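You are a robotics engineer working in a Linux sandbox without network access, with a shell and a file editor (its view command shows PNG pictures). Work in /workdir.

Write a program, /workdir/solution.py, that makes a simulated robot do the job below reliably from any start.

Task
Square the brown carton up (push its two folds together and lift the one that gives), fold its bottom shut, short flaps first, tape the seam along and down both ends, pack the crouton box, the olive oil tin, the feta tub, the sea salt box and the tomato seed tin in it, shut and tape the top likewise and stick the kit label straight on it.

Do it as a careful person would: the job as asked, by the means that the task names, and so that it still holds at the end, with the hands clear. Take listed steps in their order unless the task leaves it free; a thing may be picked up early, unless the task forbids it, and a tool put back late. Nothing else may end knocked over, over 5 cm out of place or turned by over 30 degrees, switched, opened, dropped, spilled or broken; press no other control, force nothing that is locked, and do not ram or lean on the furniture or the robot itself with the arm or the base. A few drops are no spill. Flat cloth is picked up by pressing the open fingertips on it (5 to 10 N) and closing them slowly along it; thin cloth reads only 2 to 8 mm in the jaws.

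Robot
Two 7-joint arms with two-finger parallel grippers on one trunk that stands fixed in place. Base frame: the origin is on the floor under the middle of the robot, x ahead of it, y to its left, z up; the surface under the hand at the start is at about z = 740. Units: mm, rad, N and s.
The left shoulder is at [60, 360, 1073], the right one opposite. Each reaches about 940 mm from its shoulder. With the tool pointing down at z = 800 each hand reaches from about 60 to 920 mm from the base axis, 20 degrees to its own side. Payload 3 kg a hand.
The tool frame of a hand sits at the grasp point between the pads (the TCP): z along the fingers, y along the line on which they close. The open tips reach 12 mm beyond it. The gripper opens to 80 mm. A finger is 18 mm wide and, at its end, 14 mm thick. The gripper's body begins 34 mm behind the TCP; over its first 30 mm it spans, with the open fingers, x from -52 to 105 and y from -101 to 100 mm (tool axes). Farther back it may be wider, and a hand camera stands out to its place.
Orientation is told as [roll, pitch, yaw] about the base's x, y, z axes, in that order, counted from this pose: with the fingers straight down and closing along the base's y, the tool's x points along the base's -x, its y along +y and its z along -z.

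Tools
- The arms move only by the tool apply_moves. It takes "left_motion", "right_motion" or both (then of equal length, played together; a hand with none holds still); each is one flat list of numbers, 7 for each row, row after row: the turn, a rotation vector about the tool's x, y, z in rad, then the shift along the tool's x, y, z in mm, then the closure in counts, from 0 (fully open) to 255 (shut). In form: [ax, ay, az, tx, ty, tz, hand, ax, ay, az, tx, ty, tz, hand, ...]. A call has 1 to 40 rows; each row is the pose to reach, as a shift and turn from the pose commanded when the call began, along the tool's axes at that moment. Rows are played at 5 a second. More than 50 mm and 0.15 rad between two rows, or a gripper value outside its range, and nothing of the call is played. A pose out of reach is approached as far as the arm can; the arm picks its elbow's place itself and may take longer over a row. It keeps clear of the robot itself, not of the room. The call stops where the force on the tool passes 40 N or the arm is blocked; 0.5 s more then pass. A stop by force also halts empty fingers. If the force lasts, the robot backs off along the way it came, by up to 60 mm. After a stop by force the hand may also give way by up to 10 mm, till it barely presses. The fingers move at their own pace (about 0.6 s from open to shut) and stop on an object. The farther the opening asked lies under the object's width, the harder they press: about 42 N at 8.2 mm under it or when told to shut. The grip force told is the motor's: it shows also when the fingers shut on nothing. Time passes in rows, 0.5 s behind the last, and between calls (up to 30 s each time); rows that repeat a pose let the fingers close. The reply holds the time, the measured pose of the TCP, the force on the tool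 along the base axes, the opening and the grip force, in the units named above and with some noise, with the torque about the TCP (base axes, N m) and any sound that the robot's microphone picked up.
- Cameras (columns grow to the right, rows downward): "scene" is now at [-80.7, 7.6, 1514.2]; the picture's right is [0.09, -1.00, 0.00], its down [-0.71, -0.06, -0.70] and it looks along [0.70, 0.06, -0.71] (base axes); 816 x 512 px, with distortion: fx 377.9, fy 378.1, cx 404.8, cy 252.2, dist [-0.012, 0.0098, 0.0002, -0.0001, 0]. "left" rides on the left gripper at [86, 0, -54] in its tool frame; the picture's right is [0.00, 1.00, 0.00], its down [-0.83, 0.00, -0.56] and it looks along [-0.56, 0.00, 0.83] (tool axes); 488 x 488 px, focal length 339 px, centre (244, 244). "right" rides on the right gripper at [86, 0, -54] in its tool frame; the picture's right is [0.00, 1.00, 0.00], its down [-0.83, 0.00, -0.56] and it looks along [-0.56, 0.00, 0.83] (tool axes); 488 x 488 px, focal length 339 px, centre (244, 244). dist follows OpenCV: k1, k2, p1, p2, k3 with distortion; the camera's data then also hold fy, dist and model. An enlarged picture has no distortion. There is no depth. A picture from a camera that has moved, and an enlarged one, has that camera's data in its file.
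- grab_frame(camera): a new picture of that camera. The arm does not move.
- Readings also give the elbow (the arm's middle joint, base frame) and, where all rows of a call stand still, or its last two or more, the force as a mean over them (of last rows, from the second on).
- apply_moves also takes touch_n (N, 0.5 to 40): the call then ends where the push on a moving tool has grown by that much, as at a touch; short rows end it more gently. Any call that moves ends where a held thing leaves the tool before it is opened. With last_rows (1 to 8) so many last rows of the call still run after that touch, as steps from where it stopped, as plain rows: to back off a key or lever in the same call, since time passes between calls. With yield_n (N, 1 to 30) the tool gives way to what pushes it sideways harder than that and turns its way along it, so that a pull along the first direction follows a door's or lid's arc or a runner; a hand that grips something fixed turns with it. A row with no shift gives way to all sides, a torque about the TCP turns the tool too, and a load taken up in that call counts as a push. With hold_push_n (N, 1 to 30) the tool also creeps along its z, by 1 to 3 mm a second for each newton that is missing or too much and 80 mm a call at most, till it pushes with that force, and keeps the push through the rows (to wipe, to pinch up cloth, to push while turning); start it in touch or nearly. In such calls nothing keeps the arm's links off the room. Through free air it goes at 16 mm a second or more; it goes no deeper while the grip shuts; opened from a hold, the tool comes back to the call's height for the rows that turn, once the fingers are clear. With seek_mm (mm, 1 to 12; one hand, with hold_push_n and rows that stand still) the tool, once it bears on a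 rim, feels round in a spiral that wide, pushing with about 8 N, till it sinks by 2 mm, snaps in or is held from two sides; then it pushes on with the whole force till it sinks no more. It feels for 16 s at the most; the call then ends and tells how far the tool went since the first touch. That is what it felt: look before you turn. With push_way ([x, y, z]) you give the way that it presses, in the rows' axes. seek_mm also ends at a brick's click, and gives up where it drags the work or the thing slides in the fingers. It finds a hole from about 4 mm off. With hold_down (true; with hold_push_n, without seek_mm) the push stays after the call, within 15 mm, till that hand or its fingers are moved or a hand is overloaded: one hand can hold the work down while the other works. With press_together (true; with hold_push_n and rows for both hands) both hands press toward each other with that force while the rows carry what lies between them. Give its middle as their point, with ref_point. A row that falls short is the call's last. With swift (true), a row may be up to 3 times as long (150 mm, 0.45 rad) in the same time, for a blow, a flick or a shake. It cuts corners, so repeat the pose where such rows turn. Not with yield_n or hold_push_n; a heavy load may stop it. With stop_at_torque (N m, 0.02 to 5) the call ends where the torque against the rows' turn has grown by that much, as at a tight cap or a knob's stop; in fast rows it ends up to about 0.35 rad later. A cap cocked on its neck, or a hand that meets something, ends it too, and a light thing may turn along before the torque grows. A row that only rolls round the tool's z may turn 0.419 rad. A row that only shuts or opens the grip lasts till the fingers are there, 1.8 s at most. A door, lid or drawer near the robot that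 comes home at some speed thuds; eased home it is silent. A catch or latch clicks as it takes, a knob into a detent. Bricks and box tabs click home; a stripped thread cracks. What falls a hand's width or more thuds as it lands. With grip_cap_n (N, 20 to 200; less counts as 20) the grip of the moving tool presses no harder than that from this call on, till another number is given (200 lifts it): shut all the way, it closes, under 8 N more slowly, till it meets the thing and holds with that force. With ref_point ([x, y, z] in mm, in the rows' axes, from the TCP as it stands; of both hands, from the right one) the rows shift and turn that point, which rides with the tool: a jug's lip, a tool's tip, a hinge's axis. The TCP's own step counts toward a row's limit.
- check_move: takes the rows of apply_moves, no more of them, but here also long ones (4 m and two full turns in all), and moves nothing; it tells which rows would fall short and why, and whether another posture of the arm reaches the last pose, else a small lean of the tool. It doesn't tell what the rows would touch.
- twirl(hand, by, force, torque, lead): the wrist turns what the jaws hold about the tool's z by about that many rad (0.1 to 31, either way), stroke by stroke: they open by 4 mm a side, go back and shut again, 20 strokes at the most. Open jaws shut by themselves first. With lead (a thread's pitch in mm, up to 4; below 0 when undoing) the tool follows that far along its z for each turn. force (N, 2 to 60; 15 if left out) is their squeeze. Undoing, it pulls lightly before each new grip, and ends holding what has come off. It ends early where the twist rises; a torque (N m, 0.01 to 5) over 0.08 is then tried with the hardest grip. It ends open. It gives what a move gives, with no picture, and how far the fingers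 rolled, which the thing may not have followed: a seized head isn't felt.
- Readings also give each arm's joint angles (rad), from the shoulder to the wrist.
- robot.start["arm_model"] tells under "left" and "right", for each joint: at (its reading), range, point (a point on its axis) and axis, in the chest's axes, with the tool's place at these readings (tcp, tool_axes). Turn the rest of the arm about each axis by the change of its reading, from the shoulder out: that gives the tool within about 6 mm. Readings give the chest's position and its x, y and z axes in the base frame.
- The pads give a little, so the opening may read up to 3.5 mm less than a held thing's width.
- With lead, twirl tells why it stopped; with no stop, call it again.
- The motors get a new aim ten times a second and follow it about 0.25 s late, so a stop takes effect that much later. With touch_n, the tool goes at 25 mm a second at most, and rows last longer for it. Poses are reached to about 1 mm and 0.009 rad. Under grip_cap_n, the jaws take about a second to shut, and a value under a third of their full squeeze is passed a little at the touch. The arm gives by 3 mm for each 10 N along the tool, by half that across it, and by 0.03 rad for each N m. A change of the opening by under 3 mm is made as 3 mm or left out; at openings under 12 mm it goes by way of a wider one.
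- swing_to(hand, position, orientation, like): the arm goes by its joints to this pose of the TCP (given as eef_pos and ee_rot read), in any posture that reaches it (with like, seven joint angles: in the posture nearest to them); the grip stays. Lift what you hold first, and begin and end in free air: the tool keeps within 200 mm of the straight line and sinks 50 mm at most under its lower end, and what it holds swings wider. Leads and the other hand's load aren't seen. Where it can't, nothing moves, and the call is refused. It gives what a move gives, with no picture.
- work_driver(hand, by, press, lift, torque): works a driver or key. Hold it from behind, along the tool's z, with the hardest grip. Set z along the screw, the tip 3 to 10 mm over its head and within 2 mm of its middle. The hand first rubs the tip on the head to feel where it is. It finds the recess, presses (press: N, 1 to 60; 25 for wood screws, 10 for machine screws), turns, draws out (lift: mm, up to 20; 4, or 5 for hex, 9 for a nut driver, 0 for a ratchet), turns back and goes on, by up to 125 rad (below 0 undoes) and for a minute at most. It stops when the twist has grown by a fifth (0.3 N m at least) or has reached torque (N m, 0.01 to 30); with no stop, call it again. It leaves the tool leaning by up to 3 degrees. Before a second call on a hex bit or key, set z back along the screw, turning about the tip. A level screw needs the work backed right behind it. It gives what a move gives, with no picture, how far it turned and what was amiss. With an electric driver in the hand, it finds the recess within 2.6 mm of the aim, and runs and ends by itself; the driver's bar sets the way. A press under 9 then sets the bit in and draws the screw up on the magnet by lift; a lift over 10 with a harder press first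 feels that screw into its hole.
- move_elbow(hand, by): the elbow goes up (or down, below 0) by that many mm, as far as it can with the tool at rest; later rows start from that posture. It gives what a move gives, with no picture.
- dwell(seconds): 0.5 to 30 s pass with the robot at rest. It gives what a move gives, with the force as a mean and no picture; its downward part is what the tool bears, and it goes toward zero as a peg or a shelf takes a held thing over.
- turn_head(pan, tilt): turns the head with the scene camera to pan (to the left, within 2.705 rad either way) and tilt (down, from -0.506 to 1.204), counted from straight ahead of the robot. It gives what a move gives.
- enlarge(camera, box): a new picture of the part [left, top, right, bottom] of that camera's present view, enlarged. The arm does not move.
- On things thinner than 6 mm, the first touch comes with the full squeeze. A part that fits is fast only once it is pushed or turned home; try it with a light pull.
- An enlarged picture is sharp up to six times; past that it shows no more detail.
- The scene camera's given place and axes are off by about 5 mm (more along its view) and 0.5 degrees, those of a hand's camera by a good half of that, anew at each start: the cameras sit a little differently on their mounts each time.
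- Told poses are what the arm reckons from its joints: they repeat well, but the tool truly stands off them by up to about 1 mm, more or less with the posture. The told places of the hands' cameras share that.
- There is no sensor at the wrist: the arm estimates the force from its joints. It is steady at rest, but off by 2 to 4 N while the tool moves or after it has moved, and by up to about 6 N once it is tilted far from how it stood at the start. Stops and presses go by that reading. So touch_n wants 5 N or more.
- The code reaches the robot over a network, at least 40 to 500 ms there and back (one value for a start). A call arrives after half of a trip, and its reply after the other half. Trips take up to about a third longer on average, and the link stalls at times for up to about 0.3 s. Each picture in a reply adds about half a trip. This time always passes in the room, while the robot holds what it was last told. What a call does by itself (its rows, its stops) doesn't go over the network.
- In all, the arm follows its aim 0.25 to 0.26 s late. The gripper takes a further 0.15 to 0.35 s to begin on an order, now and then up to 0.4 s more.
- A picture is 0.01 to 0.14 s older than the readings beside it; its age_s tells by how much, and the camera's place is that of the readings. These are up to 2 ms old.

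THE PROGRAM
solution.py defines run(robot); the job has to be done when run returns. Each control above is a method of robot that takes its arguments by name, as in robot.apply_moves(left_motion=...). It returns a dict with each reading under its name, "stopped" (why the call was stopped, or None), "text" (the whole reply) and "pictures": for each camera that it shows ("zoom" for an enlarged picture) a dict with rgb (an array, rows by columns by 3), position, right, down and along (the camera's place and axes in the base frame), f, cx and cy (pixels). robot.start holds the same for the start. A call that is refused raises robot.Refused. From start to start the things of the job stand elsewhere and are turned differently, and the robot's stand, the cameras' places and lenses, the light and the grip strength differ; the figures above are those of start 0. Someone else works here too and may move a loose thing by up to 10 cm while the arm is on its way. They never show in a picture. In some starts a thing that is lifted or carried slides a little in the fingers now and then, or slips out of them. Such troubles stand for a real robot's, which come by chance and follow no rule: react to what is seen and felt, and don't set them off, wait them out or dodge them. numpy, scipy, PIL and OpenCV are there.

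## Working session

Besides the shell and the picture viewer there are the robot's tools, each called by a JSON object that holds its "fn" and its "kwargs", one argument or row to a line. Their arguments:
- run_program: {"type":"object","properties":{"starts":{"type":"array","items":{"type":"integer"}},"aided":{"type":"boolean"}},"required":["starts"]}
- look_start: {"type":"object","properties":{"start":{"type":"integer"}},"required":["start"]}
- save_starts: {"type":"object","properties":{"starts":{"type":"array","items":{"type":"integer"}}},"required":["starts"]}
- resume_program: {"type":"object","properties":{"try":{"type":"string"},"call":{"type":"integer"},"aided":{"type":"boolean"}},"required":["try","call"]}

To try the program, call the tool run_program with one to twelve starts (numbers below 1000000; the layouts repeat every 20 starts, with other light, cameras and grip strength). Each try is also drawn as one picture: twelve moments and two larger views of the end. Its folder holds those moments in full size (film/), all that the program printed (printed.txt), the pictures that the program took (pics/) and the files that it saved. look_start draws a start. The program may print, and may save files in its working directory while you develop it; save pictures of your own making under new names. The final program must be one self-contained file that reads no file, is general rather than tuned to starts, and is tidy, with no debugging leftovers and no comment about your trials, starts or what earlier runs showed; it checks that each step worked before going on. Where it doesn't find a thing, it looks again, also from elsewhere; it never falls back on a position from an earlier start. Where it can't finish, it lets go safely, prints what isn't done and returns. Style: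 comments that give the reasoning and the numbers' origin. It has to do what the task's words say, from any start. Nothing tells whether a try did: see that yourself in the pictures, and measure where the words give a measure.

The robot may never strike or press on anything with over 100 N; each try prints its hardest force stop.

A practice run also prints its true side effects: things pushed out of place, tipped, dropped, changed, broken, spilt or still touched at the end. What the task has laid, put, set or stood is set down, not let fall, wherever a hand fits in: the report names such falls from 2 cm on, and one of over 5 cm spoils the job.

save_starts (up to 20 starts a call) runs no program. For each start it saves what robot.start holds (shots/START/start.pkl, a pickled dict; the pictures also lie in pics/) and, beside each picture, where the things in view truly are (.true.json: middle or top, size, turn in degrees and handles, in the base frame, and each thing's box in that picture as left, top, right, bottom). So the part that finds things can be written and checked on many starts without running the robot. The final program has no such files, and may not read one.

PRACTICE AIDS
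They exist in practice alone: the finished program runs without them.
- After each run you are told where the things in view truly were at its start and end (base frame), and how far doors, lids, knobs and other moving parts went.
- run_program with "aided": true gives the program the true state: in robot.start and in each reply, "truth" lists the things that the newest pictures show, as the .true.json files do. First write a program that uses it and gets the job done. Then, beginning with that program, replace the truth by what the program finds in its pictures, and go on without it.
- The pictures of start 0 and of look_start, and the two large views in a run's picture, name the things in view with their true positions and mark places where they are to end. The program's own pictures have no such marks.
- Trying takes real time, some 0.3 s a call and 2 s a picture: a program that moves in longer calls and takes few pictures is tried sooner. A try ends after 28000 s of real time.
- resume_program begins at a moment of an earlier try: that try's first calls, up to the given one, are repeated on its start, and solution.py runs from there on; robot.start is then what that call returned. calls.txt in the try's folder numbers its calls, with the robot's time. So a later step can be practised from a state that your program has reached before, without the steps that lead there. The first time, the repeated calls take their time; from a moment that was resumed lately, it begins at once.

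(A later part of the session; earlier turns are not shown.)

```bash
cd /workdir && cat src/38_eyes.py src/40_steps.py
```

```text
class Eyes:
    """Takes pictures, with the mounts' errors and the colour casts taken off and the robot masked."""

    BALL = unit(np.array([p for p in itertools.product((-1, 0, 1), repeat=3) if any(p)])) * 1.15

    def __init__(self, arms):
        self.arms, self.mounts, self.tints, self.wide = arms, {}, {}, None

    def robot_parts(self):
        for hand in HANDS:
            p, r = self.arms.pose(hand)
            for centre, radius in zip(arm_balls(self.arms.joints(hand), hand), ARM_RADII):
                yield centre + radius * self.BALL
            yield MIRROR[hand] @ SHOULDER + (85, 110, 130) * self.BALL
            for points in ([b.at(Box.CORNERS * (b.half + 2)) for b in HAND_BOXES]
                           + [finger(self.arms.opening(hand), s) * (1.3, 1, 1) for s in (1, -1)]):
                yield p + points @ r.T

    def view(self, picture, camera):
        v = View(picture, camera).mount(self.mounts.get(camera, np.zeros(6))).tint(self.tints.get(camera, 0))
        for points in self.robot_parts():
            ahead = points[(points - v.eye) @ v.axes[:, 2] > 40]
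            if len(ahead) > 2:
                cv2.fillConvexPoly(v.screen, cv2.convexHull(v.project(ahead).astype(np.int32)), 1)
        v.screen = cv2.dilate(v.screen, np.ones((9, 9)))
        return v

    def hand(self, hand):
        return self.view(self.arms.robot.grab_frame(camera=hand)['pictures'][hand], hand)

    def aim_head(self):
        """Turn the head to the table once; the scene camera's error is known for this place alone."""
        self.arms.take(self.arms.robot.turn_head(pan=0, tilt=0.85))
        self.wide = View(self.arms.robot.grab_frame(camera='scene')['pictures']['scene'], 'scene')

    def scene(self, area, top=TABLE + 80):
        """An enlarged picture of an area of the table (x from, to, y from, to) up to a height."""
        uv = self.wide.project(np.array(list(itertools.product(area[:2], area[2:], (TABLE, top)))))
        low = np.clip(uv.min(0), 0, self.wide.size - 60)
        box = np.r_[low, np.clip(uv.max(0), low + 60, self.wide.size)].round().astype(int)
        return self.view(self.arms.robot.enlarge(camera='scene', box=box.tolist())['pictures']['zoom'], 'scene')


# ---------------------------------------------------------------------------------------------
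# Where the hands go on the carton
#
# It is 240 by 170 inside, of 3.5 mm card; its walls are 101 high and its flaps 87 long. The hinges
# lie on the inner faces, those of the long flaps 4 mm above those of the short ones.

CARD, LONG, SHORT, FLAP = 3.5, 240, 170, 87
END, FLANK = LONG / 2 + CARD, SHORT / 2 + CARD  # the outer faces, from the middle
TAPE, TAIL = 48, 56  # the tape's width, and how far it is to go down the ends
CREASED, SHUT = (48, 48, 86, 86), (90, 90, 90, 90)  # the flaps as they spring back, and under the tape


def tip_on(point, normal, r, opening):
    """The step that puts the fingertips' rear edge at a point of a face with this outward normal.

    That edge is the one away from the camera. Where the front edge would cut into the face, the
    tips rest on that one.
    """
    return np.array(point, float) - r @ (-9, 0, 12) + normal * max(0, -18 * (r[:, 0] @ normal)), r, opening


def placed(step, origin, frame):
    return origin + frame @ step[0], frame @ step[1], step[2]


def pair(steps):
    """Steps of (left, right) as the two paths of a move."""
    return dict(zip(HANDS, zip(*steps)))


def leaning(side, lean):
    """Fingers down, camera toward +y or -y, and the wrist leaning that way."""
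    return axes((0, -side * sin(lean), -cos(lean)), (0, side * cos(lean), -sin(lean)))


# The fingers take the folds this far toward the bottom flaps. When the tube has been stood on end,
# the hands, then upright, end that much higher over the things on the table.
FOLD_OFFSET, FOLD_OPENING = 22, 20


def folds(flat, angle, gap=0, up=0):
    """Both hands at the folds of the carton as it opens; angle is that inside the folds.

    The crease between the lower walls stays on the table. The right fold is the one that gives: the
    right fingers lean over it, so as to push on its upper layer, and lift it as they push. From 55
    degrees on the long wall rises too, which keeps the line between the folds level.
    """
    tilt = max(0, min(angle - 55, np.interp(angle, (55, 90, 120), (16, 35, 45))))
    crease = np.array([-FOLD_OFFSET, -35, TABLE + 5 + up])
    left = crease + Z + LONG * np.array([0, cos(tilt), sin(tilt)])
    right = crease + SHORT * np.array([0, -cos(angle - tilt), sin(angle - tilt)])
    # The arms give under the 10 N that it takes to start the folds; after that it takes 2 N.
    squeeze = (np.interp(angle, (2, 8, 14, 25, 60, 90), (2, 4, 3, 0, -2, -3)) - gap) * unit(left - right)
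    steps = []
    for side, point, lean, height in ((1, left, np.interp(angle - tilt, (55, 80, 90), (4, 35, 55)), 2.8),
                                      (-1, right, np.interp(angle, (0, 50, 90, 135), (-12, -20, 0, 50)), 9)):
        r = leaning(side, lean)
        step = (point - side * squeeze - r @ (-9, 0, 12 - height), r, FOLD_OPENING)
        steps.append(placed(step, np.r_[flat[:2], 0], rz(flat[2])))
    return steps


def tube_grip(centre, frame, gap, lean=78):
    """Both hands on the short walls of the tube, opened to its stop at 135 degrees.

    There it is rigid, and the folds lie straight across from each other. The fingers hold on a
    wall only within some 15 degrees of its normal.
    """
    return [placed(tip_on((-FOLD_OFFSET, s * (FLANK + gap), 8 * s), s * Y, leaning(s, lean), FOLD_OPENING), centre, frame)
            for s in (1, -1)]


def tube_turn(xy, yaw):
    """The tube is stood on end in the air, bottom flaps up. Its corners sweep a radius of 220 mm."""
    return [tube_grip(np.r_[xy, TABLE + 290], rz(yaw * u) @ ry(90 * u), -4) for u in np.linspace(0, 1, 7)]


def tube_release(xy, yaw):
    """The hands leave the tube that stands on end. It follows them for 45 mm."""
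    return [tube_grip(np.r_[xy, TABLE + 137 + up], rz(yaw) @ ry(90), gap)
            for gap, up in ((-4, 0), (30, 0), (70, 25), (75, 190))]


class Carton:
    """The squared carton: x across the seam and away from the robot, y along it to the left.

    Heights count from the hinges of the upper short flaps. Bottom up, it stands on its top flaps.
    """

    def __init__(self, xy, yaw, bottom_up, skew=0, flaps=(0, 0, 0, 0), taped=False):
        self.xy, self.yaw, self.bottom_up, self.skew, self.taped = np.array(xy, float), yaw, bottom_up, skew, taped
        self.flaps = np.array(flaps, float)  # near, far, right, left; 0 is upright and 90 is shut
        self.origin = np.r_[self.xy, TABLE + (182.5 if bottom_up else 98.5)]
        self.frame = rz(yaw)

    def with_flaps(self, flaps, taped=False):
        return Carton(self.xy, self.yaw, self.bottom_up, self.skew, flaps, taped)

    def step(self, step):
        return placed(step, self.origin, self.frame)

    def at(self, local):
        return self.origin + np.asarray(local, float) @ self.frame.T

    def box(self, local):
        """A block that is told in its axes, but by its height over the floor."""
        return Box(self.frame @ local.centre + np.r_[self.xy, 0], self.frame @ local.axes, 2 * local.half)

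    def block(self):
        """All the room that it takes up."""
        rise = FLAP * cos(min(self.flaps.min(), 90)) + 8
        return standing(self.xy, self.yaw, (2 * FLANK + 4, 2 * END + 4 + SHORT * abs(sin(self.skew)),
                                            self.origin[2] + rise - TABLE))

    def outline(self):
        """Its edges and its panels."""
        edges, panels, askew = [], [], rz(self.skew)
        sides = [(s * SHORT / 2 * askew @ X, s * X, LONG, 4) for s in (-1, 1)]
        sides += [(s * LONG / 2 * Y, s * askew @ Y, SHORT, 0) for s in (-1, 1)]
        for (middle, out, width, level), bent in zip(sides, self.flaps):
            hinge = self.at(middle + level * Z)
            for length, angle, inset in ((TABLE - hinge[2], 0, -1), (FLAP, bent, 5)):
                frame = self.frame @ axes(Z * cos(angle) - out * sin(angle), out * cos(angle) + Z * sin(angle))
                panels.append(Box(hinge + frame @ (CARD / 2, 0, length / 2), frame, (CARD, width - inset, abs(length))))
                rim = np.array([(1, 1, -1), (1, 1, 1), (1, -1, 1), (1, -1, -1), (1, 1, -1)]) * panels[-1].half
                edges.append(line(*panels[-1].at(rim[:5 if length < 0 else 4])))
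            edges.append(line(*panels[-1].at(rim[1:3] * (-1, 1, 1))))
        if self.taped:  # the walls and the long flaps' ends still show, and so do the tape's edges
            edges = edges[::3] + [e[::2] for e in edges[1:6:3]] + [line(*self.lane(s * TAPE / 2)) for s in (1, -1)]
        return np.concatenate(edges), panels

    def lane(self, x):
        """The corners of a line that runs with the tape, x off its middle."""
        return self.at([(x, -END, 7.5 - TAIL), (x, -END, 7.5), (x, END, 7.5), (x, END, 7.5 - TAIL)])

    def view_from(self, side):
        """A hand over one end, its camera looking down into the carton."""
        return self.step((np.array([0, side * 190, 165.0]), leaning(side, 0), 80))

    def short_flap_grip(self, side, opening, up=0):
        """Jaws from above over a short flap, 30 mm down it."""
        return self.step((np.array([0, side * (END - CARD / 2), 69 + up]), rz(self.skew) @ DOWN, opening))

    def straddle(self, side, angle, radius, opening, roll=0, gap=0, out=0, up=0):
        """A hand at one end, its jaws astride the near long flap's side edge.

        The inner finger is on the short flap, which stands at the angle, at the radius from its
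        hinge. roll turns the hand with the long flap.
        """
        r = axes((0, -side * cos(25), -sin(25)), Z)
        along, normal = np.array([0, -side * sin(angle), cos(angle)]), np.array([0, side * cos(angle), sin(angle)])
        point = (-FLANK + CARD / 2, side * (LONG / 2 + out), up) + along * radius + normal * (CARD + gap)
        hinge = np.array([-SHORT / 2, 0, 4])
        return self.step(placed(shifted(tip_on(point, normal, r, opening), -hinge), hinge, ry(roll)))

    def folding(self, side):
        """The way of a hand while it holds the short flaps down and bends the near long flap over them."""
        down = lambda *roll, **more: self.straddle(side, 89.5, 22.5, 0, *roll, **more)
        way = [self.straddle(side, 0, 35, 24, gap=35, up=110), self.straddle(side, 0, 35, 24, gap=35), down(), down(38)]
        if side < 0:
            return way + [down(34, up=25, out=50)]
        return way + [down(34, up=42), down(54, up=42), down(54, up=42, out=50)]

    def push(self, side, angle, gap=0):
        """Shut fingers on a long flap: the right hand's on the near one (side -1), the left's on the far one.

        The hands stand back to back, as close as they can, so that their pushes hardly turn the carton.
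        The right one leans toward the robot, out of the far flap's way. The fingertips, 28 mm across,
        roll from their inner edge to their outer one and never slide.
        """
        along, normal = np.array([-side * sin(angle), 0, cos(angle)]), np.array([side * cos(angle), 0, sin(angle)])
        r = ry(-28 * (side < 0)) @ leaning(side, 15)
        edge = -14 if r[:, 1] @ normal > -0.01 else 14
        point = (side * SHORT / 2, side * 28, 4) + along * (54 - edge)
        return self.step((point + normal * (CARD + gap) - r @ (-9, edge, 12), r, 0))

    def fingers_on(self, side, x, y, height, opening, lean=0):
        """Fingertips over the shut top, the camera and the lean toward the hand's own end."""
        return self.step(tip_on((x, y, 7.5 + height), Z, leaning(side, lean), opening))

    def gun(self, y, height, angle):
        """The gun's origin and axes with its roller across the seam; at angle 0 it points down."""
        ahead = np.array([0, sin(angle), -cos(angle)])
        return self.at((0, y, 7.5 + height)), self.frame @ axes(-X, ahead)

    def inside(self, y, z, opening, lean=0):
        """A hand in the open carton. It is 157 deep with its camera and fits only at x = 26."""
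        return self.at((26, y, z - self.origin[2])), self.frame @ rx(lean) @ DOWN, opening

    def label(self, laid, up=0, opening=0, away=0):
        """The left hand as it rolls the label out over the near flap and half of the tape."""
        r = axes((0, -cos(62), -sin(62)), X)
        return self.step((np.array([-42, laid - 57, 7.5 + up]) - r[:, 2] * (109.5 - laid + away), r, opening))


def find_carton(views, guess, others, spread):
    """The carton near the guess, and the share of its edges that were seen.

    spread: how far off the guess may be in place, in yaw, in skew and in the flaps' angles.
    """
    def carton(x):
        return Carton(x[:2], x[2], guess.bottom_up, x[3], x[4:], guess.taped)

    x = np.r_[guess.xy, guess.yaw, guess.skew, guess.flaps]
    spread = np.repeat(spread, (2, 1, 1, 4)) * np.repeat((1, not guess.taped), 4)
    # The flaps are fitted when the place is known, as the search is surer with fewer unknowns.
    for part in ((1, 1, 1, 1, 0, 0, 0, 0), (0, 0, 0, 0, 1, 1, 1, 1), (0.3,) * 8):
        x, quality = fit(lambda x: carton(x).outline(), x, spread * part + 1e-3, views, others, 12, (1, 0.3))
    return carton(x), quality


def search_carton(views, guess, others, spread):
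    """Like find_carton, for a carton that may have been moved by 100 mm and turned."""
    def carton(x):
        return Carton(x[:2], x[2], guess.bottom_up, guess.skew, guess.flaps, guess.taped)

    shifts = [s for s in grid_of(range(-105, 106, 30), range(-105, 106, 30), (-14, 0, 14)) if norm(s[:2]) < 125]
    fits = [fit(lambda x: carton(x).outline(), np.r_[guess.xy, guess.yaw] + s, (11, 11, 5), views, others, 30, (1,))
            for s in shifts]
    return max((find_carton(views, carton(x), others, spread) for x, _ in sorted(fits, key=lambda f: -f[1])[:4]),
               key=lambda f: f[1])


def taped_share(views, c):
    """The shares of the right tail, the seam and the left tail that show tape.

    Tape takes the blue out of the card's colour. Where it glares, another picture shows that.
    """
    def blue(view, points):
        r, _, b = np.moveaxis(view.light(view.project(points)), -1, 0)
        return b - r

    shares = []
    for leg, normal in enumerate(np.array([-Y, Z, Y]) @ c.frame.T):
        lines = np.array([np.linspace(*c.lane(x)[leg:leg + 2], 14)[1:-1] for x in (-38, -14, 14, 38)])
        step = np.zeros(lines.shape[1])
        for v in views:
            if unit(v.eye - lines[0, 0]) @ normal > 0.15:
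                b = blue(v, lines)
                step = np.maximum(step, (b[::3].max(0) - b[1:3].max(0)) * v.shows(lines).all(0))
        if DEBUG: DEBUG.append(step.round(2))  # DEV
        shares.append(np.mean(step > 0.25))
    return np.array(shares)


def wall_grip(centre, yaw, roll, gap, tilt=None):
    """Open jaws against both end walls; roll turns the carton over, about its seam.

    The wrists lean up by 12 degrees at both ends of the turn; the camera starts below.
    """
    tilt = 12 * (roll / 90 - 1) if tilt is None else tilt
    return [placed(tip_on((0, s * (END + gap), 9), s * Y, axes((0, -s * cos(tilt), sin(tilt)), -Z), 80),
                   centre, rz(yaw) @ ry(roll)) for s in (1, -1)]


def turn_over(start, goal, height, gap=-3.3):
    """The steps that turn the carton over; it is held at this height when bottom up."""
    top = TABLE + 235  # its open flaps then clear the feeder
    steps = [wall_grip(np.r_[start.xy, z], start.yaw, 0, gap) for z in (height, top)]
    steps += [wall_grip(np.r_[start.xy + (goal.xy - start.xy) * u, top], start.yaw + (goal.yaw - start.yaw) * u,
                        180 * u, gap) for u in np.linspace(0, 1, 13)[1:]]
    return steps + [wall_grip(np.r_[goal.xy, 2 * TABLE + 190 - height], goal.yaw, 180, gap)]


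# The jaws take the handle at its front end, near the gun's centre of weight. They lean 25 degrees
# toward the roller, which keeps the wrist within its range all the way round the carton.
GUN_GRIP = (np.array([-176, 32.7, 5.0]), ry(-25) @ DOWN @ rz(180), 0)


def gun_at(pose, grip):
    """The gun's origin and axes, from the pose of the hand and its grip."""
    frame = pose[1] @ grip[1].T
    return pose[0] - frame @ grip[0], frame


def find_gun_grip(views, pose, guess):
    """How the hand holds the gun, or None. The handle can slide and tip in the jaws."""
    def grip(x):
        return guess[0] + (x[0], 0, x[1]), ry(x[2]) @ guess[1], 0

    def model(x):
        origin, frame = gun_at(pose, grip(x))
        return origin + edges @ frame.T, gun_boxes(origin, frame)[:4]

    edges = np.concatenate([GUN_EDGES, ring((*ROLL, -24.5), 54.3, 20), ring((0, 0, -24.5), 12.4, 8)])
    fits = [fit(model, (0, 0, 0), spread, views, (), 3) for spread in ((1.5, 1.5, 1), (5, 4, 4), (9, 6, 7))]
    x, quality = max(fits, key=lambda f: f[1])
    note('gun grip', _f(x, 1), 'q%.2f' % quality)  # DEV
    return grip(x) if quality > 0.42 else None


# The roller's way (y, height, the gun's angle): up the right end, along the seam, down the left end.
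TAPE_WAY = [(-175, -50, 5), (-136, -50, 5), (-136, 12, 5), (0, 12, 5), (112, 12, 5), (112, 12, -58), (136, 12, -58),
            (136, -62, -58), (136, -62, -35), (175, -30, -35)]


def label_grip(label, opening):
    """The label's first 28.5 mm stand out over the feeder's bar and tip up into the slanting jaws."""
    r = axes((cos(50), 0, -sin(50)), Y)
    return placed((np.array([-28.5, 0, 0]) - 25 * r[:, 2], r, opening), np.r_[label[:2], LABEL_LEVEL], rz(label[2]))
```

```bash
cd /workdir && cat src/45_plan.py src/50_job.py
```

```text
# ---------------------------------------------------------------------------------------------
# Choosing where to work

ROOM_NEEDED = 14  # between a hand and a thing: twice what the pictures and the arm may be off
WRIST_SKIN = np.array([(48 * cos(a), 48 * sin(a), z) for a in range(0, 360, 20) for z in range(-240, -110, 20)])


def underside(steps, boxes=()):
    """The lowest points, one for each 8 mm square, of the hands at the steps and of the blocks."""
    p = np.concatenate([np.r_[hand_points(s), s[0] + WRIST_SKIN @ s[1].T] for s in steps] + [skin(b) for b in boxes])
    p = p[p[:, 2].argsort()]
    return p[np.unique((p[:, :2] / 8).round(), axis=0, return_index=True)[1]]


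def spread_out(points, places):
    """Points given about the origin, at each of the places (x, y, yaw)."""
    return points @ np.swapaxes(rz(places[:, 2]), 1, 2) + np.c_[places[:, :2], 0 * places[:, 2]][:, None]


def grid_of(xs, ys, yaws):
    return np.array(list(itertools.product(xs, ys, yaws)), float)


def margin(paths):
    """The least margin of the arms along paths, given as pairs of a hand and its steps."""
    least = 1
    for hand, path in paths:
        found = chains(filled([path], 80, 0.3)[0], hand, ())[1]
        least = min(least, found.max() if len(found) else -1)
        if least < 0:
            break
    return least


def shutting_paths(c):
    yield 'left', [c.push(1, 0, 30), c.push(1, 90)]
    yield 'right', [placed(GUN_GRIP, *c.gun(*way)) for way in TAPE_WAY]
    yield from ((h, c.folding(SIDE[h])) for h in HANDS)


def grasp(box, turned=0, along=0, depth=17, spare=14):
    """Jaws from above across one of the goods, their tips this far below its top."""
    return box.at((along, 0, box.half[2] + 12 - depth)), box.axes @ rz(turned) @ DOWN, min(80, 2 * box.half[1] + spare)


class Choice:
    """A place with its cost, the goods that are in the way there, and the room that is needed."""

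    def __init__(self, place, cost, hinder, zone):
        self.place, self.cost, self.hinder, self.zone = place, cost, hinder, zone


class Room:
    """What stands on the table, as lists of blocks by name, and the choice of places between it."""

    def __init__(self, things, front):
        self.things, self.front = things, front

    def without(self, *names):
        return Room({name: boxes for name, boxes in self.things.items() if name not in names}, self.front)

    def blocks(self):
        return [box for boxes in self.things.values() for box in boxes]

    def gap(self, points):
        return min(box.distance(points).min() for box in self.blocks())

    def crowding(self, points, places, need=ROOM_NEEDED):
        """For each thing, by how much it is too near to the points at each of the places."""
        short = {}
        for name, boxes in self.things.items():
            gap = np.full(len(places), float(need))
            for box in boxes:
                low = points[points[:, 2] < box.corners()[:, 2].max() + need]
                if len(low):
                    close = np.flatnonzero(norm(places[:, :2] - box.centre[:2])
                                           < norm(low[:, :2]).max() + norm(box.half) + need)
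                    for i in np.array_split(close, len(close) // 100 + 1):
                        gap[i] = np.minimum(gap[i], box.distance(spread_out(low, places[i])).min(1, initial=need))
            short[name] = need - gap
        return short

    def sweeping(self, size, start, places):
        """Like crowding, for a block that is slid to the places. It may stay as near as it lies now."""
        rim = skin(standing((0, 0), 0, size))
        rim = rim[(oblong(rim[:, :2], 0, size[:2]) > -1) & (rim[:, 2] > TABLE + size[2] - 1)]
        rim[:, 2] = TABLE + 10
        now = self.crowding(rim, start[None], 8)
        along = [self.crowding(rim, start + (places - start) * part, 8) for part in (0.2, 0.4, 0.7, 1)]
        return {name: 6 * np.maximum(0, np.max([a[name] for a in along], 0) - now[name] - 1) for name in now}

    def overhang(self, places, size):
        """The cost of standing with a footprint of this size within 15 mm of the table's edge."""
        depth = size[0] / 2 * np.abs(cos(places[:, 2])) + size[1] / 2 * np.abs(sin(places[:, 2]))
        return 20 * np.maximum(0, self.front + 15 + depth - places[:, 0])

    def choose(self, places, cost, zone, paths, *more):
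        """The cheapest place. Too little room costs, and so does a margin in the joints under 0.2 rad.

        To set one of the goods aside costs as much as 100. more: further results of crowding.
        """
        short = self.crowding(zone, places)
        for name, s in itertools.chain(*(m.items() for m in more)):
            short[name] = np.maximum(short[name], s)
        for name, s in short.items():
            cost = cost + (np.where(s > 3, 100, 10 * s) if name in GOODS else 15 * s + 3 * s * s)
        best, least = None, np.inf
        for i in np.argsort(cost)[:150]:
            if cost[i] >= least:
                break
            m = margin(paths(places[i]))
            if m > 0.03 and cost[i] + 600 * max(0, 0.2 - m) < least:
                best, least = i, cost[i] + 600 * max(0, 0.2 - m)
        if best is None:
            raise Unfinished('there is no room on the table to work in')
        return Choice(places[best], least, {name for name in short if name in GOODS and short[name][best] > 3},
                      spread_out(zone, places[best:best + 1])[0])

    def for_squaring(self, flat):
        """Where to square the carton, which can be slid there."""
        places = np.r_[[flat], flat * (1, 1, 0) + grid_of(range(-200, 61, 20), range(-120, 221, 20),
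                                                          np.unique([-8, 0, 8, round(flat[2])]))]
        way = norm((places - flat) * (1, 1, 2))
        steps = [s for angle in (2, 20, 55, 75, 100, 126) for s in folds((0, 0, 0), angle)] + folds((0, 0, 0), 2, gap=9)
        choice = self.choose(places, 0.3 * way + 30 * (way > 0) + self.overhang(places, (130, 413)), underside(steps),
                             lambda p: pair([folds(p, angle) for angle in (2, 55, 90, 126)]).items(),
                             self.sweeping((275, 413, 13), flat, places))
        choice.zone = np.concatenate([choice.zone] + [skin(flat_block(p)) for p in np.linspace(flat, choice.place, 4)])
        return choice

    def for_carton(self, height, bottom_up, places=None):
        """Where the carton is to stand before or after it is turned over with a grip at this height."""
        if places is None:
            places = grid_of(range(470, 691, 20), range(-240, 141, 20), range(0, 31, 5))
        c = Carton((0, 0), 0, bottom_up)
        roll, level = (0, height) if bottom_up else (180, 2 * TABLE + 190 - height)
        zone = underside([s for gap in (0, 20) for s in wall_grip(Z * level, 0, roll, gap)],
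                         [standing((0, 0), 0, (200, 262, 10)), standing((0, 0), 0, (310, 250, 10), TABLE + 180)])
        # By the time that the top is shut the goods are inside, and for the tape the gun is in the hand.
        folding = self.without(*GOODS).crowding(underside(c.folding(1) + c.folding(-1) + [c.push(1, 0, 30)]), places)
        guns = [c.gun(*way) for way in TAPE_WAY]
        taping = self.without('tape gun', *GOODS).crowding(
            underside([placed(GUN_GRIP, *g) for g in guns], [b for g in guns for b in gun_boxes(*g)]), places)

        def paths(p):
            there = Carton(p[:2], p[2], bottom_up)
            yield from shutting_paths(there)
            yield from pair(turn_over(there, there, height)).items()

        # The arms have most freedom with the carton about here.
        cost = norm((places - (575, -60, 18)) * (0.25, 0.1, 1.5)) + self.overhang(places, (2 * FLANK, 2 * END))
        return self.choose(places, cost, zone, paths, folding, taping)

    def for_turning(self, start=None):
        """The height of the grip, and the places before and after the carton is turned over."""
        options = []
        for height in (850, 865, 880):
            after = self.for_carton(height, False)
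            options.append((height, self.without(*after.hinder).for_carton(height, True, start), after))
        return min(options, key=lambda o: o[1].cost + o[2].cost)

    def for_tube(self, goal):
        """Where to stand the tube on end, before it is squared and carried to its goal."""
        places = goal * (1, 1, 0) + grid_of(range(-80, 81, 20), range(-100, 101, 20), range(20, 51, 10))
        zone = underside([s for steps in tube_release((0, 0), 0) for s in steps],
                         [standing((0, 0), -44, (200, 300, 10)), standing((0, 0), -64, (130, 385, 10))])
        cost = norm((places - np.r_[goal[:2], 45]) * (0.2, 0.2, 1)) + self.overhang(places - (0, 0, 44), (200, 300))
        return self.choose(places, cost, zone, lambda p: pair(tube_turn(p[:2], p[2]) + tube_release(p[:2], p[2])).items())

    def for_good(self, box, avoid, sliding=False):
        """A place (x, y, yaw) near one of the goods where it can be grasped, clear of the points to avoid."""
        start = np.r_[box.centre[:2], box.yaw()]
        if sliding:
            places = start + grid_of(range(-120, 121, 15), range(-120, 121, 15), [0])
        else:
            places = start + grid_of(range(-300, 301, 25), range(-300, 301, 25), range(-60, 91, 30))
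        own = standing((0, 0), 0, 2 * box.half)
        short = [self.crowding(underside([grasp(own, turned)], [own]), places) for turned in (0, 180)]
        cost = 50 * np.minimum(*[sum(s.values()) for s in short]) + norm((places - start) * (1, 1, 0.3))
        if sliding:
            cost += 20 * sum(self.sweeping(2 * box.half, start, places).values())
        rim = spread_out(own.corners()[::2] * (1, 1, 0) + TABLE * Z, places)
        rim = np.concatenate([rim, (rim + rim[:, [1, 3, 0, 2]]) / 2], 1)
        nearest = cKDTree(avoid[avoid[:, 2] < TABLE + 60][:, :2]).query(rim[..., :2])[0].min(1)
        cost += 30 * np.maximum(0, 35 - nearest) + self.overhang(places, 2 * box.half + 30)
        # A hand reaches well up to 700 mm from its shoulder.
        cost += 10 * np.maximum(0, np.hypot(places[:, 0] - SHOULDER[0], np.abs(places[:, 1]) + SHOULDER[1]) - 700)
        return places[cost.argmin()]


# ---------------------------------------------------------------------------------------------
# Keeping track of the table

def above(x, y, z, yaw=0, pitch=0, hand='left'):
    """A step with open jaws pointing down, told for the left hand and mirrored for the right."""
    return np.array([x, y * SIDE[hand], z], float), rz(yaw * SIDE[hand]) @ ry(pitch) @ DOWN, 80


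STAND_BY = (380, 540, 1100)  # here a hand is out of the head's sight of the table
# Turning the hands between the pictures tells where the cameras sit on them.
FIRST_LOOKS = (STAND_BY, (430, 330, 1080), (450, 240, 1080, -60), (600, 260, 1080, -130), (520, 300, 1060, -50, 30),
               (560, 190, 1100, 0, -8))
FURTHER_LOOKS = ((450, 520, 1020, 0, 15), (620, 480, 1020, -50, 15), (420, 400, 1000, 50), (680, 330, 1050, -20, 20),
                 (340, 200, 1020, 0, 15))


CLEAR_LEVEL = TABLE + 290  # over the flaps of the carton, whichever way up it stands
CARTON_SEEN = 0.42  # a right fit shows over half of the edges, a wrong one a third at most


class Job:
    """The robot, and where the things were last seen."""

    def __init__(self, robot):
        self.arms = Arms(robot)
        self.eyes = Eyes(self.arms)
        self.room, self.seen, self.views = Room({}, 0), {}, []
        self.carton = self.clutter = self.tube_place = self.work_place = None
        self.gun_home = None
        self.held, self.grip = {}, {}  # for each hand: the name of what it holds, and how it holds it
        self.packed = {}  # the goods in the carton, as blocks in its axes

    def put(self, name, place):
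        self.seen[name], self.room.things[name] = place, THINGS[name][1](place)

    def remove(self, name):
        self.room.things.pop(name, None)

    def hold(self, hand, name, grip, balls):
        self.remove(name)
        self.held[hand], self.grip[hand], self.arms.load[hand] = name, grip, np.array(balls, float)

    def let_go(self, hand, opening):
        self.held.pop(hand, None)
        self.arms.load[hand] = NO_LOAD
        self.arms.jaws(**{hand: opening})

    def withdraw(self):
        """After a stop, take the hands out of the work. What they still hold, they keep."""
        arms = self.arms
        for hand in HANDS[::-1]:  # the left hand may be holding the carton against the right one
            if arms.opening(hand) < 10 and self.held.get(hand) != 'kit label':
                self.let_go(hand, 14)
            centres, radii = arms.balls(hand)
            low = CLEAR_LEVEL - (centres[:, 2] - radii)[len(ARM_RADII):].min()
            if low > 0:
                arms.ease(6, **{hand: [shifted(back(arms.aim[hand], 30), 20 * Z)]})
                arms.ease(25, **{hand: [shifted(arms.aim[hand], max(0, low - 20) * Z)]})

    def attempt(self, step, *more):
        """Do a step; where a move of it is stopped, withdraw and do it again."""
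        for _ in range(4):
            try:
                return step(self, *more)
            except (Stopped, self.arms.robot.Refused) as stop:
                why = str(stop)
                note('AGAIN', step.__name__, why[:90], [f'{f.name}:{f.lineno}' for f in _tb.extract_tb(stop.__traceback__)[1:]])  # DEV
            self.withdraw()
        raise Unfinished(why)

    def blocks(self, *without):
        return self.room.without(*without).blocks() + ([self.carton.block()] if self.carton else [])

    def go(self, **paths):
        """Take the hands, one after the other, to the first steps of their paths."""
        for hand, path in paths.items():
            self.arms.travel(hand, path, self.room.blocks() + (self.carton.outline()[1] if self.carton else []))

    def stand_by(self, *hands):
        self.go(**{h: [above(*STAND_BY, hand=h)] for h in hands})

    def seek(self, name, views, reach=None):
        """Find a thing within reach of where it was, or anywhere."""
        find, _, size = THINGS[name]
        area = WHOLE_TABLE if reach is None else near(THINGS[name][1](self.seen[name])[0].centre, size + reach)
        place = find(views, area, self.blocks(name))
        if place is not None:
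            self.put(name, place)
        return place is not None

    def search(self, names, views=(), hands=HANDS):
        """Look from more and more places till the things are found."""
        views = list(views)
        for look in (None,) + FURTHER_LOOKS:
            if look:
                self.go(**{h: [above(*look, hand=h)] for h in hands})
                views += [self.eyes.hand(h) for h in hands]
            names = [name for name in names if not self.seek(name, views)]
            if not names:
                return
        raise Unfinished('cannot find the ' + ' or the '.join(names))

    def find_again(self, name):
        hands = [h for h in HANDS if h not in self.held]
        self.remove(name)
        self.arms.lift(CLEAR_LEVEL, *hands)
        self.stand_by(*hands)
        self.search([name], self.overview() + [self.eyes.hand(h) for h in hands], hands)

    def look(self, name, hands):
        """Look at a thing again from where the hands are; tells by how much it has moved."""
        old = THINGS[name][1](self.seen[name])
        views = [self.eyes.hand(h) for h in hands]
        if not self.seek(name, views, 15):
            views.append(self.eyes.scene(near(old[0].centre, THINGS[name][2] + 120)))
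            if not self.seek(name, views, 120):
                self.find_again(name)
                return np.inf
        return max(cdist(a.corners(), b.corners()).min(1).max() for a, b in zip(old, self.room.things[name]))

    def overview(self):
        return [self.eyes.scene((300, 1000, y - 200, y + 200), TABLE + 120) for y in (430, 0, -430)]

    def look_round(self):
        """Someone may have moved something; tells whether it is so."""
        self.stand_by(*HANDS)
        views, before = self.overview() + [self.eyes.hand(h) for h in HANDS], dict(self.room.things)
        for name in THINGS.keys() & before.keys():
            old = self.seen[name]
            if self.seek(name, views, 15) or self.seek(name, views, 120):
                if cdist(before[name][0].corners(), self.room.things[name][0].corners()).min(1).max() < 9:
                    self.put(name, old)  # that came from closer pictures
        return any(norm(before[name][0].centre - self.room.things[name][0].centre) > 0 for name in before)

    def see_carton(self, hands, spread=(5, 3, 1, 4)):
        """Measure the carton from where the hands are; tells by how much its corners have moved."""
        old, blocks = self.carton, self.room.blocks()
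        self.views = [self.eyes.hand(h) for h in hands] + [self.eyes.scene(near(old.xy, 190), old.origin[2] + FLAP)]
        # Once the flaps are creased, tape may hold them down or not.
        guesses = [old] + [old.with_flaps(CREASED if old.taped else SHUT, not old.taped)] * int(old.flaps.min() > 30)
        c, quality = max((find_carton(self.views, g, blocks, spread) for g in guesses), key=lambda f: f[1])
        if quality < CARTON_SEEN:
            note('carton not there q%.2f' % quality)  # DEV
            self.views[-1] = self.eyes.scene(near(old.xy, 290), old.origin[2] + FLAP)
            c, quality = max((search_carton(self.views, g, blocks, spread) for g in guesses), key=lambda f: f[1])
        note('carton', _f(c.xy), _f([c.yaw, c.skew], 1), _f(c.flaps), c.taped, 'q%.2f' % quality, true_carton())  # DEV
        if quality < CARTON_SEEN:
            raise Unfinished('cannot find the carton')
        self.carton = c
        return norm(c.xy - old.xy) + 2.6 * abs(c.yaw - old.yaw)

    def look_at_carton(self, guess, spread=(7, 4, 1, 4)):
        """Measure the carton well, with the hands over its ends."""
        self.carton = guess
        for _ in range(3):
            self.go(**{h: [self.carton.view_from(SIDE[h])] for h in HANDS})
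            if self.see_carton(HANDS, spread) < 50:
                break
        return self.carton

    def come_to_carton(self, paths):
        """Take the hands to the first steps of paths(carton), and see that it has stayed where it was."""
        for _ in range(4):
            c = self.carton
            self.go(**paths(c))
            if self.see_carton(list(paths(c))) < 7:
                self.carton = c
                return c
            if not self.held:
                self.look_at_carton(self.carton)
        raise Unfinished('the carton does not stay in its place')


def survey(job):
    """Look at the table from all sides, calibrate the cameras and find everything."""
    arms, eyes = job.arms, job.eyes
    arms.move(FAST, **{h: [(np.r_[arms.aim[h][0][:2] - (30, 0), STAND_BY[2]], arms.aim[h][1], 80),
                           above(*STAND_BY, hand=h)] for h in HANDS})
    eyes.aim_head()
    views = job.overview()
    for look in FIRST_LOOKS:
        arms.move(FAST, **{h: [above(*look, hand=h)] for h in HANDS})
        views += [eyes.hand(h) for h in HANDS]
    eyes.mounts, eyes.tints = calibrate(views), tints(views)
    for v in views:
        v.tint(eyes.tints[v.camera])
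    job.search(THINGS, views)
    job.room.front = find_front(views, job.blocks())
    leaflet = find_leaflet(views, job.room.front)
    if leaflet:  # only an obstacle, which need not be there
        job.room.things['leaflet'] = [leaflet]
    job.clutter = find_clutter(views, job.blocks(), job.room.front)
```

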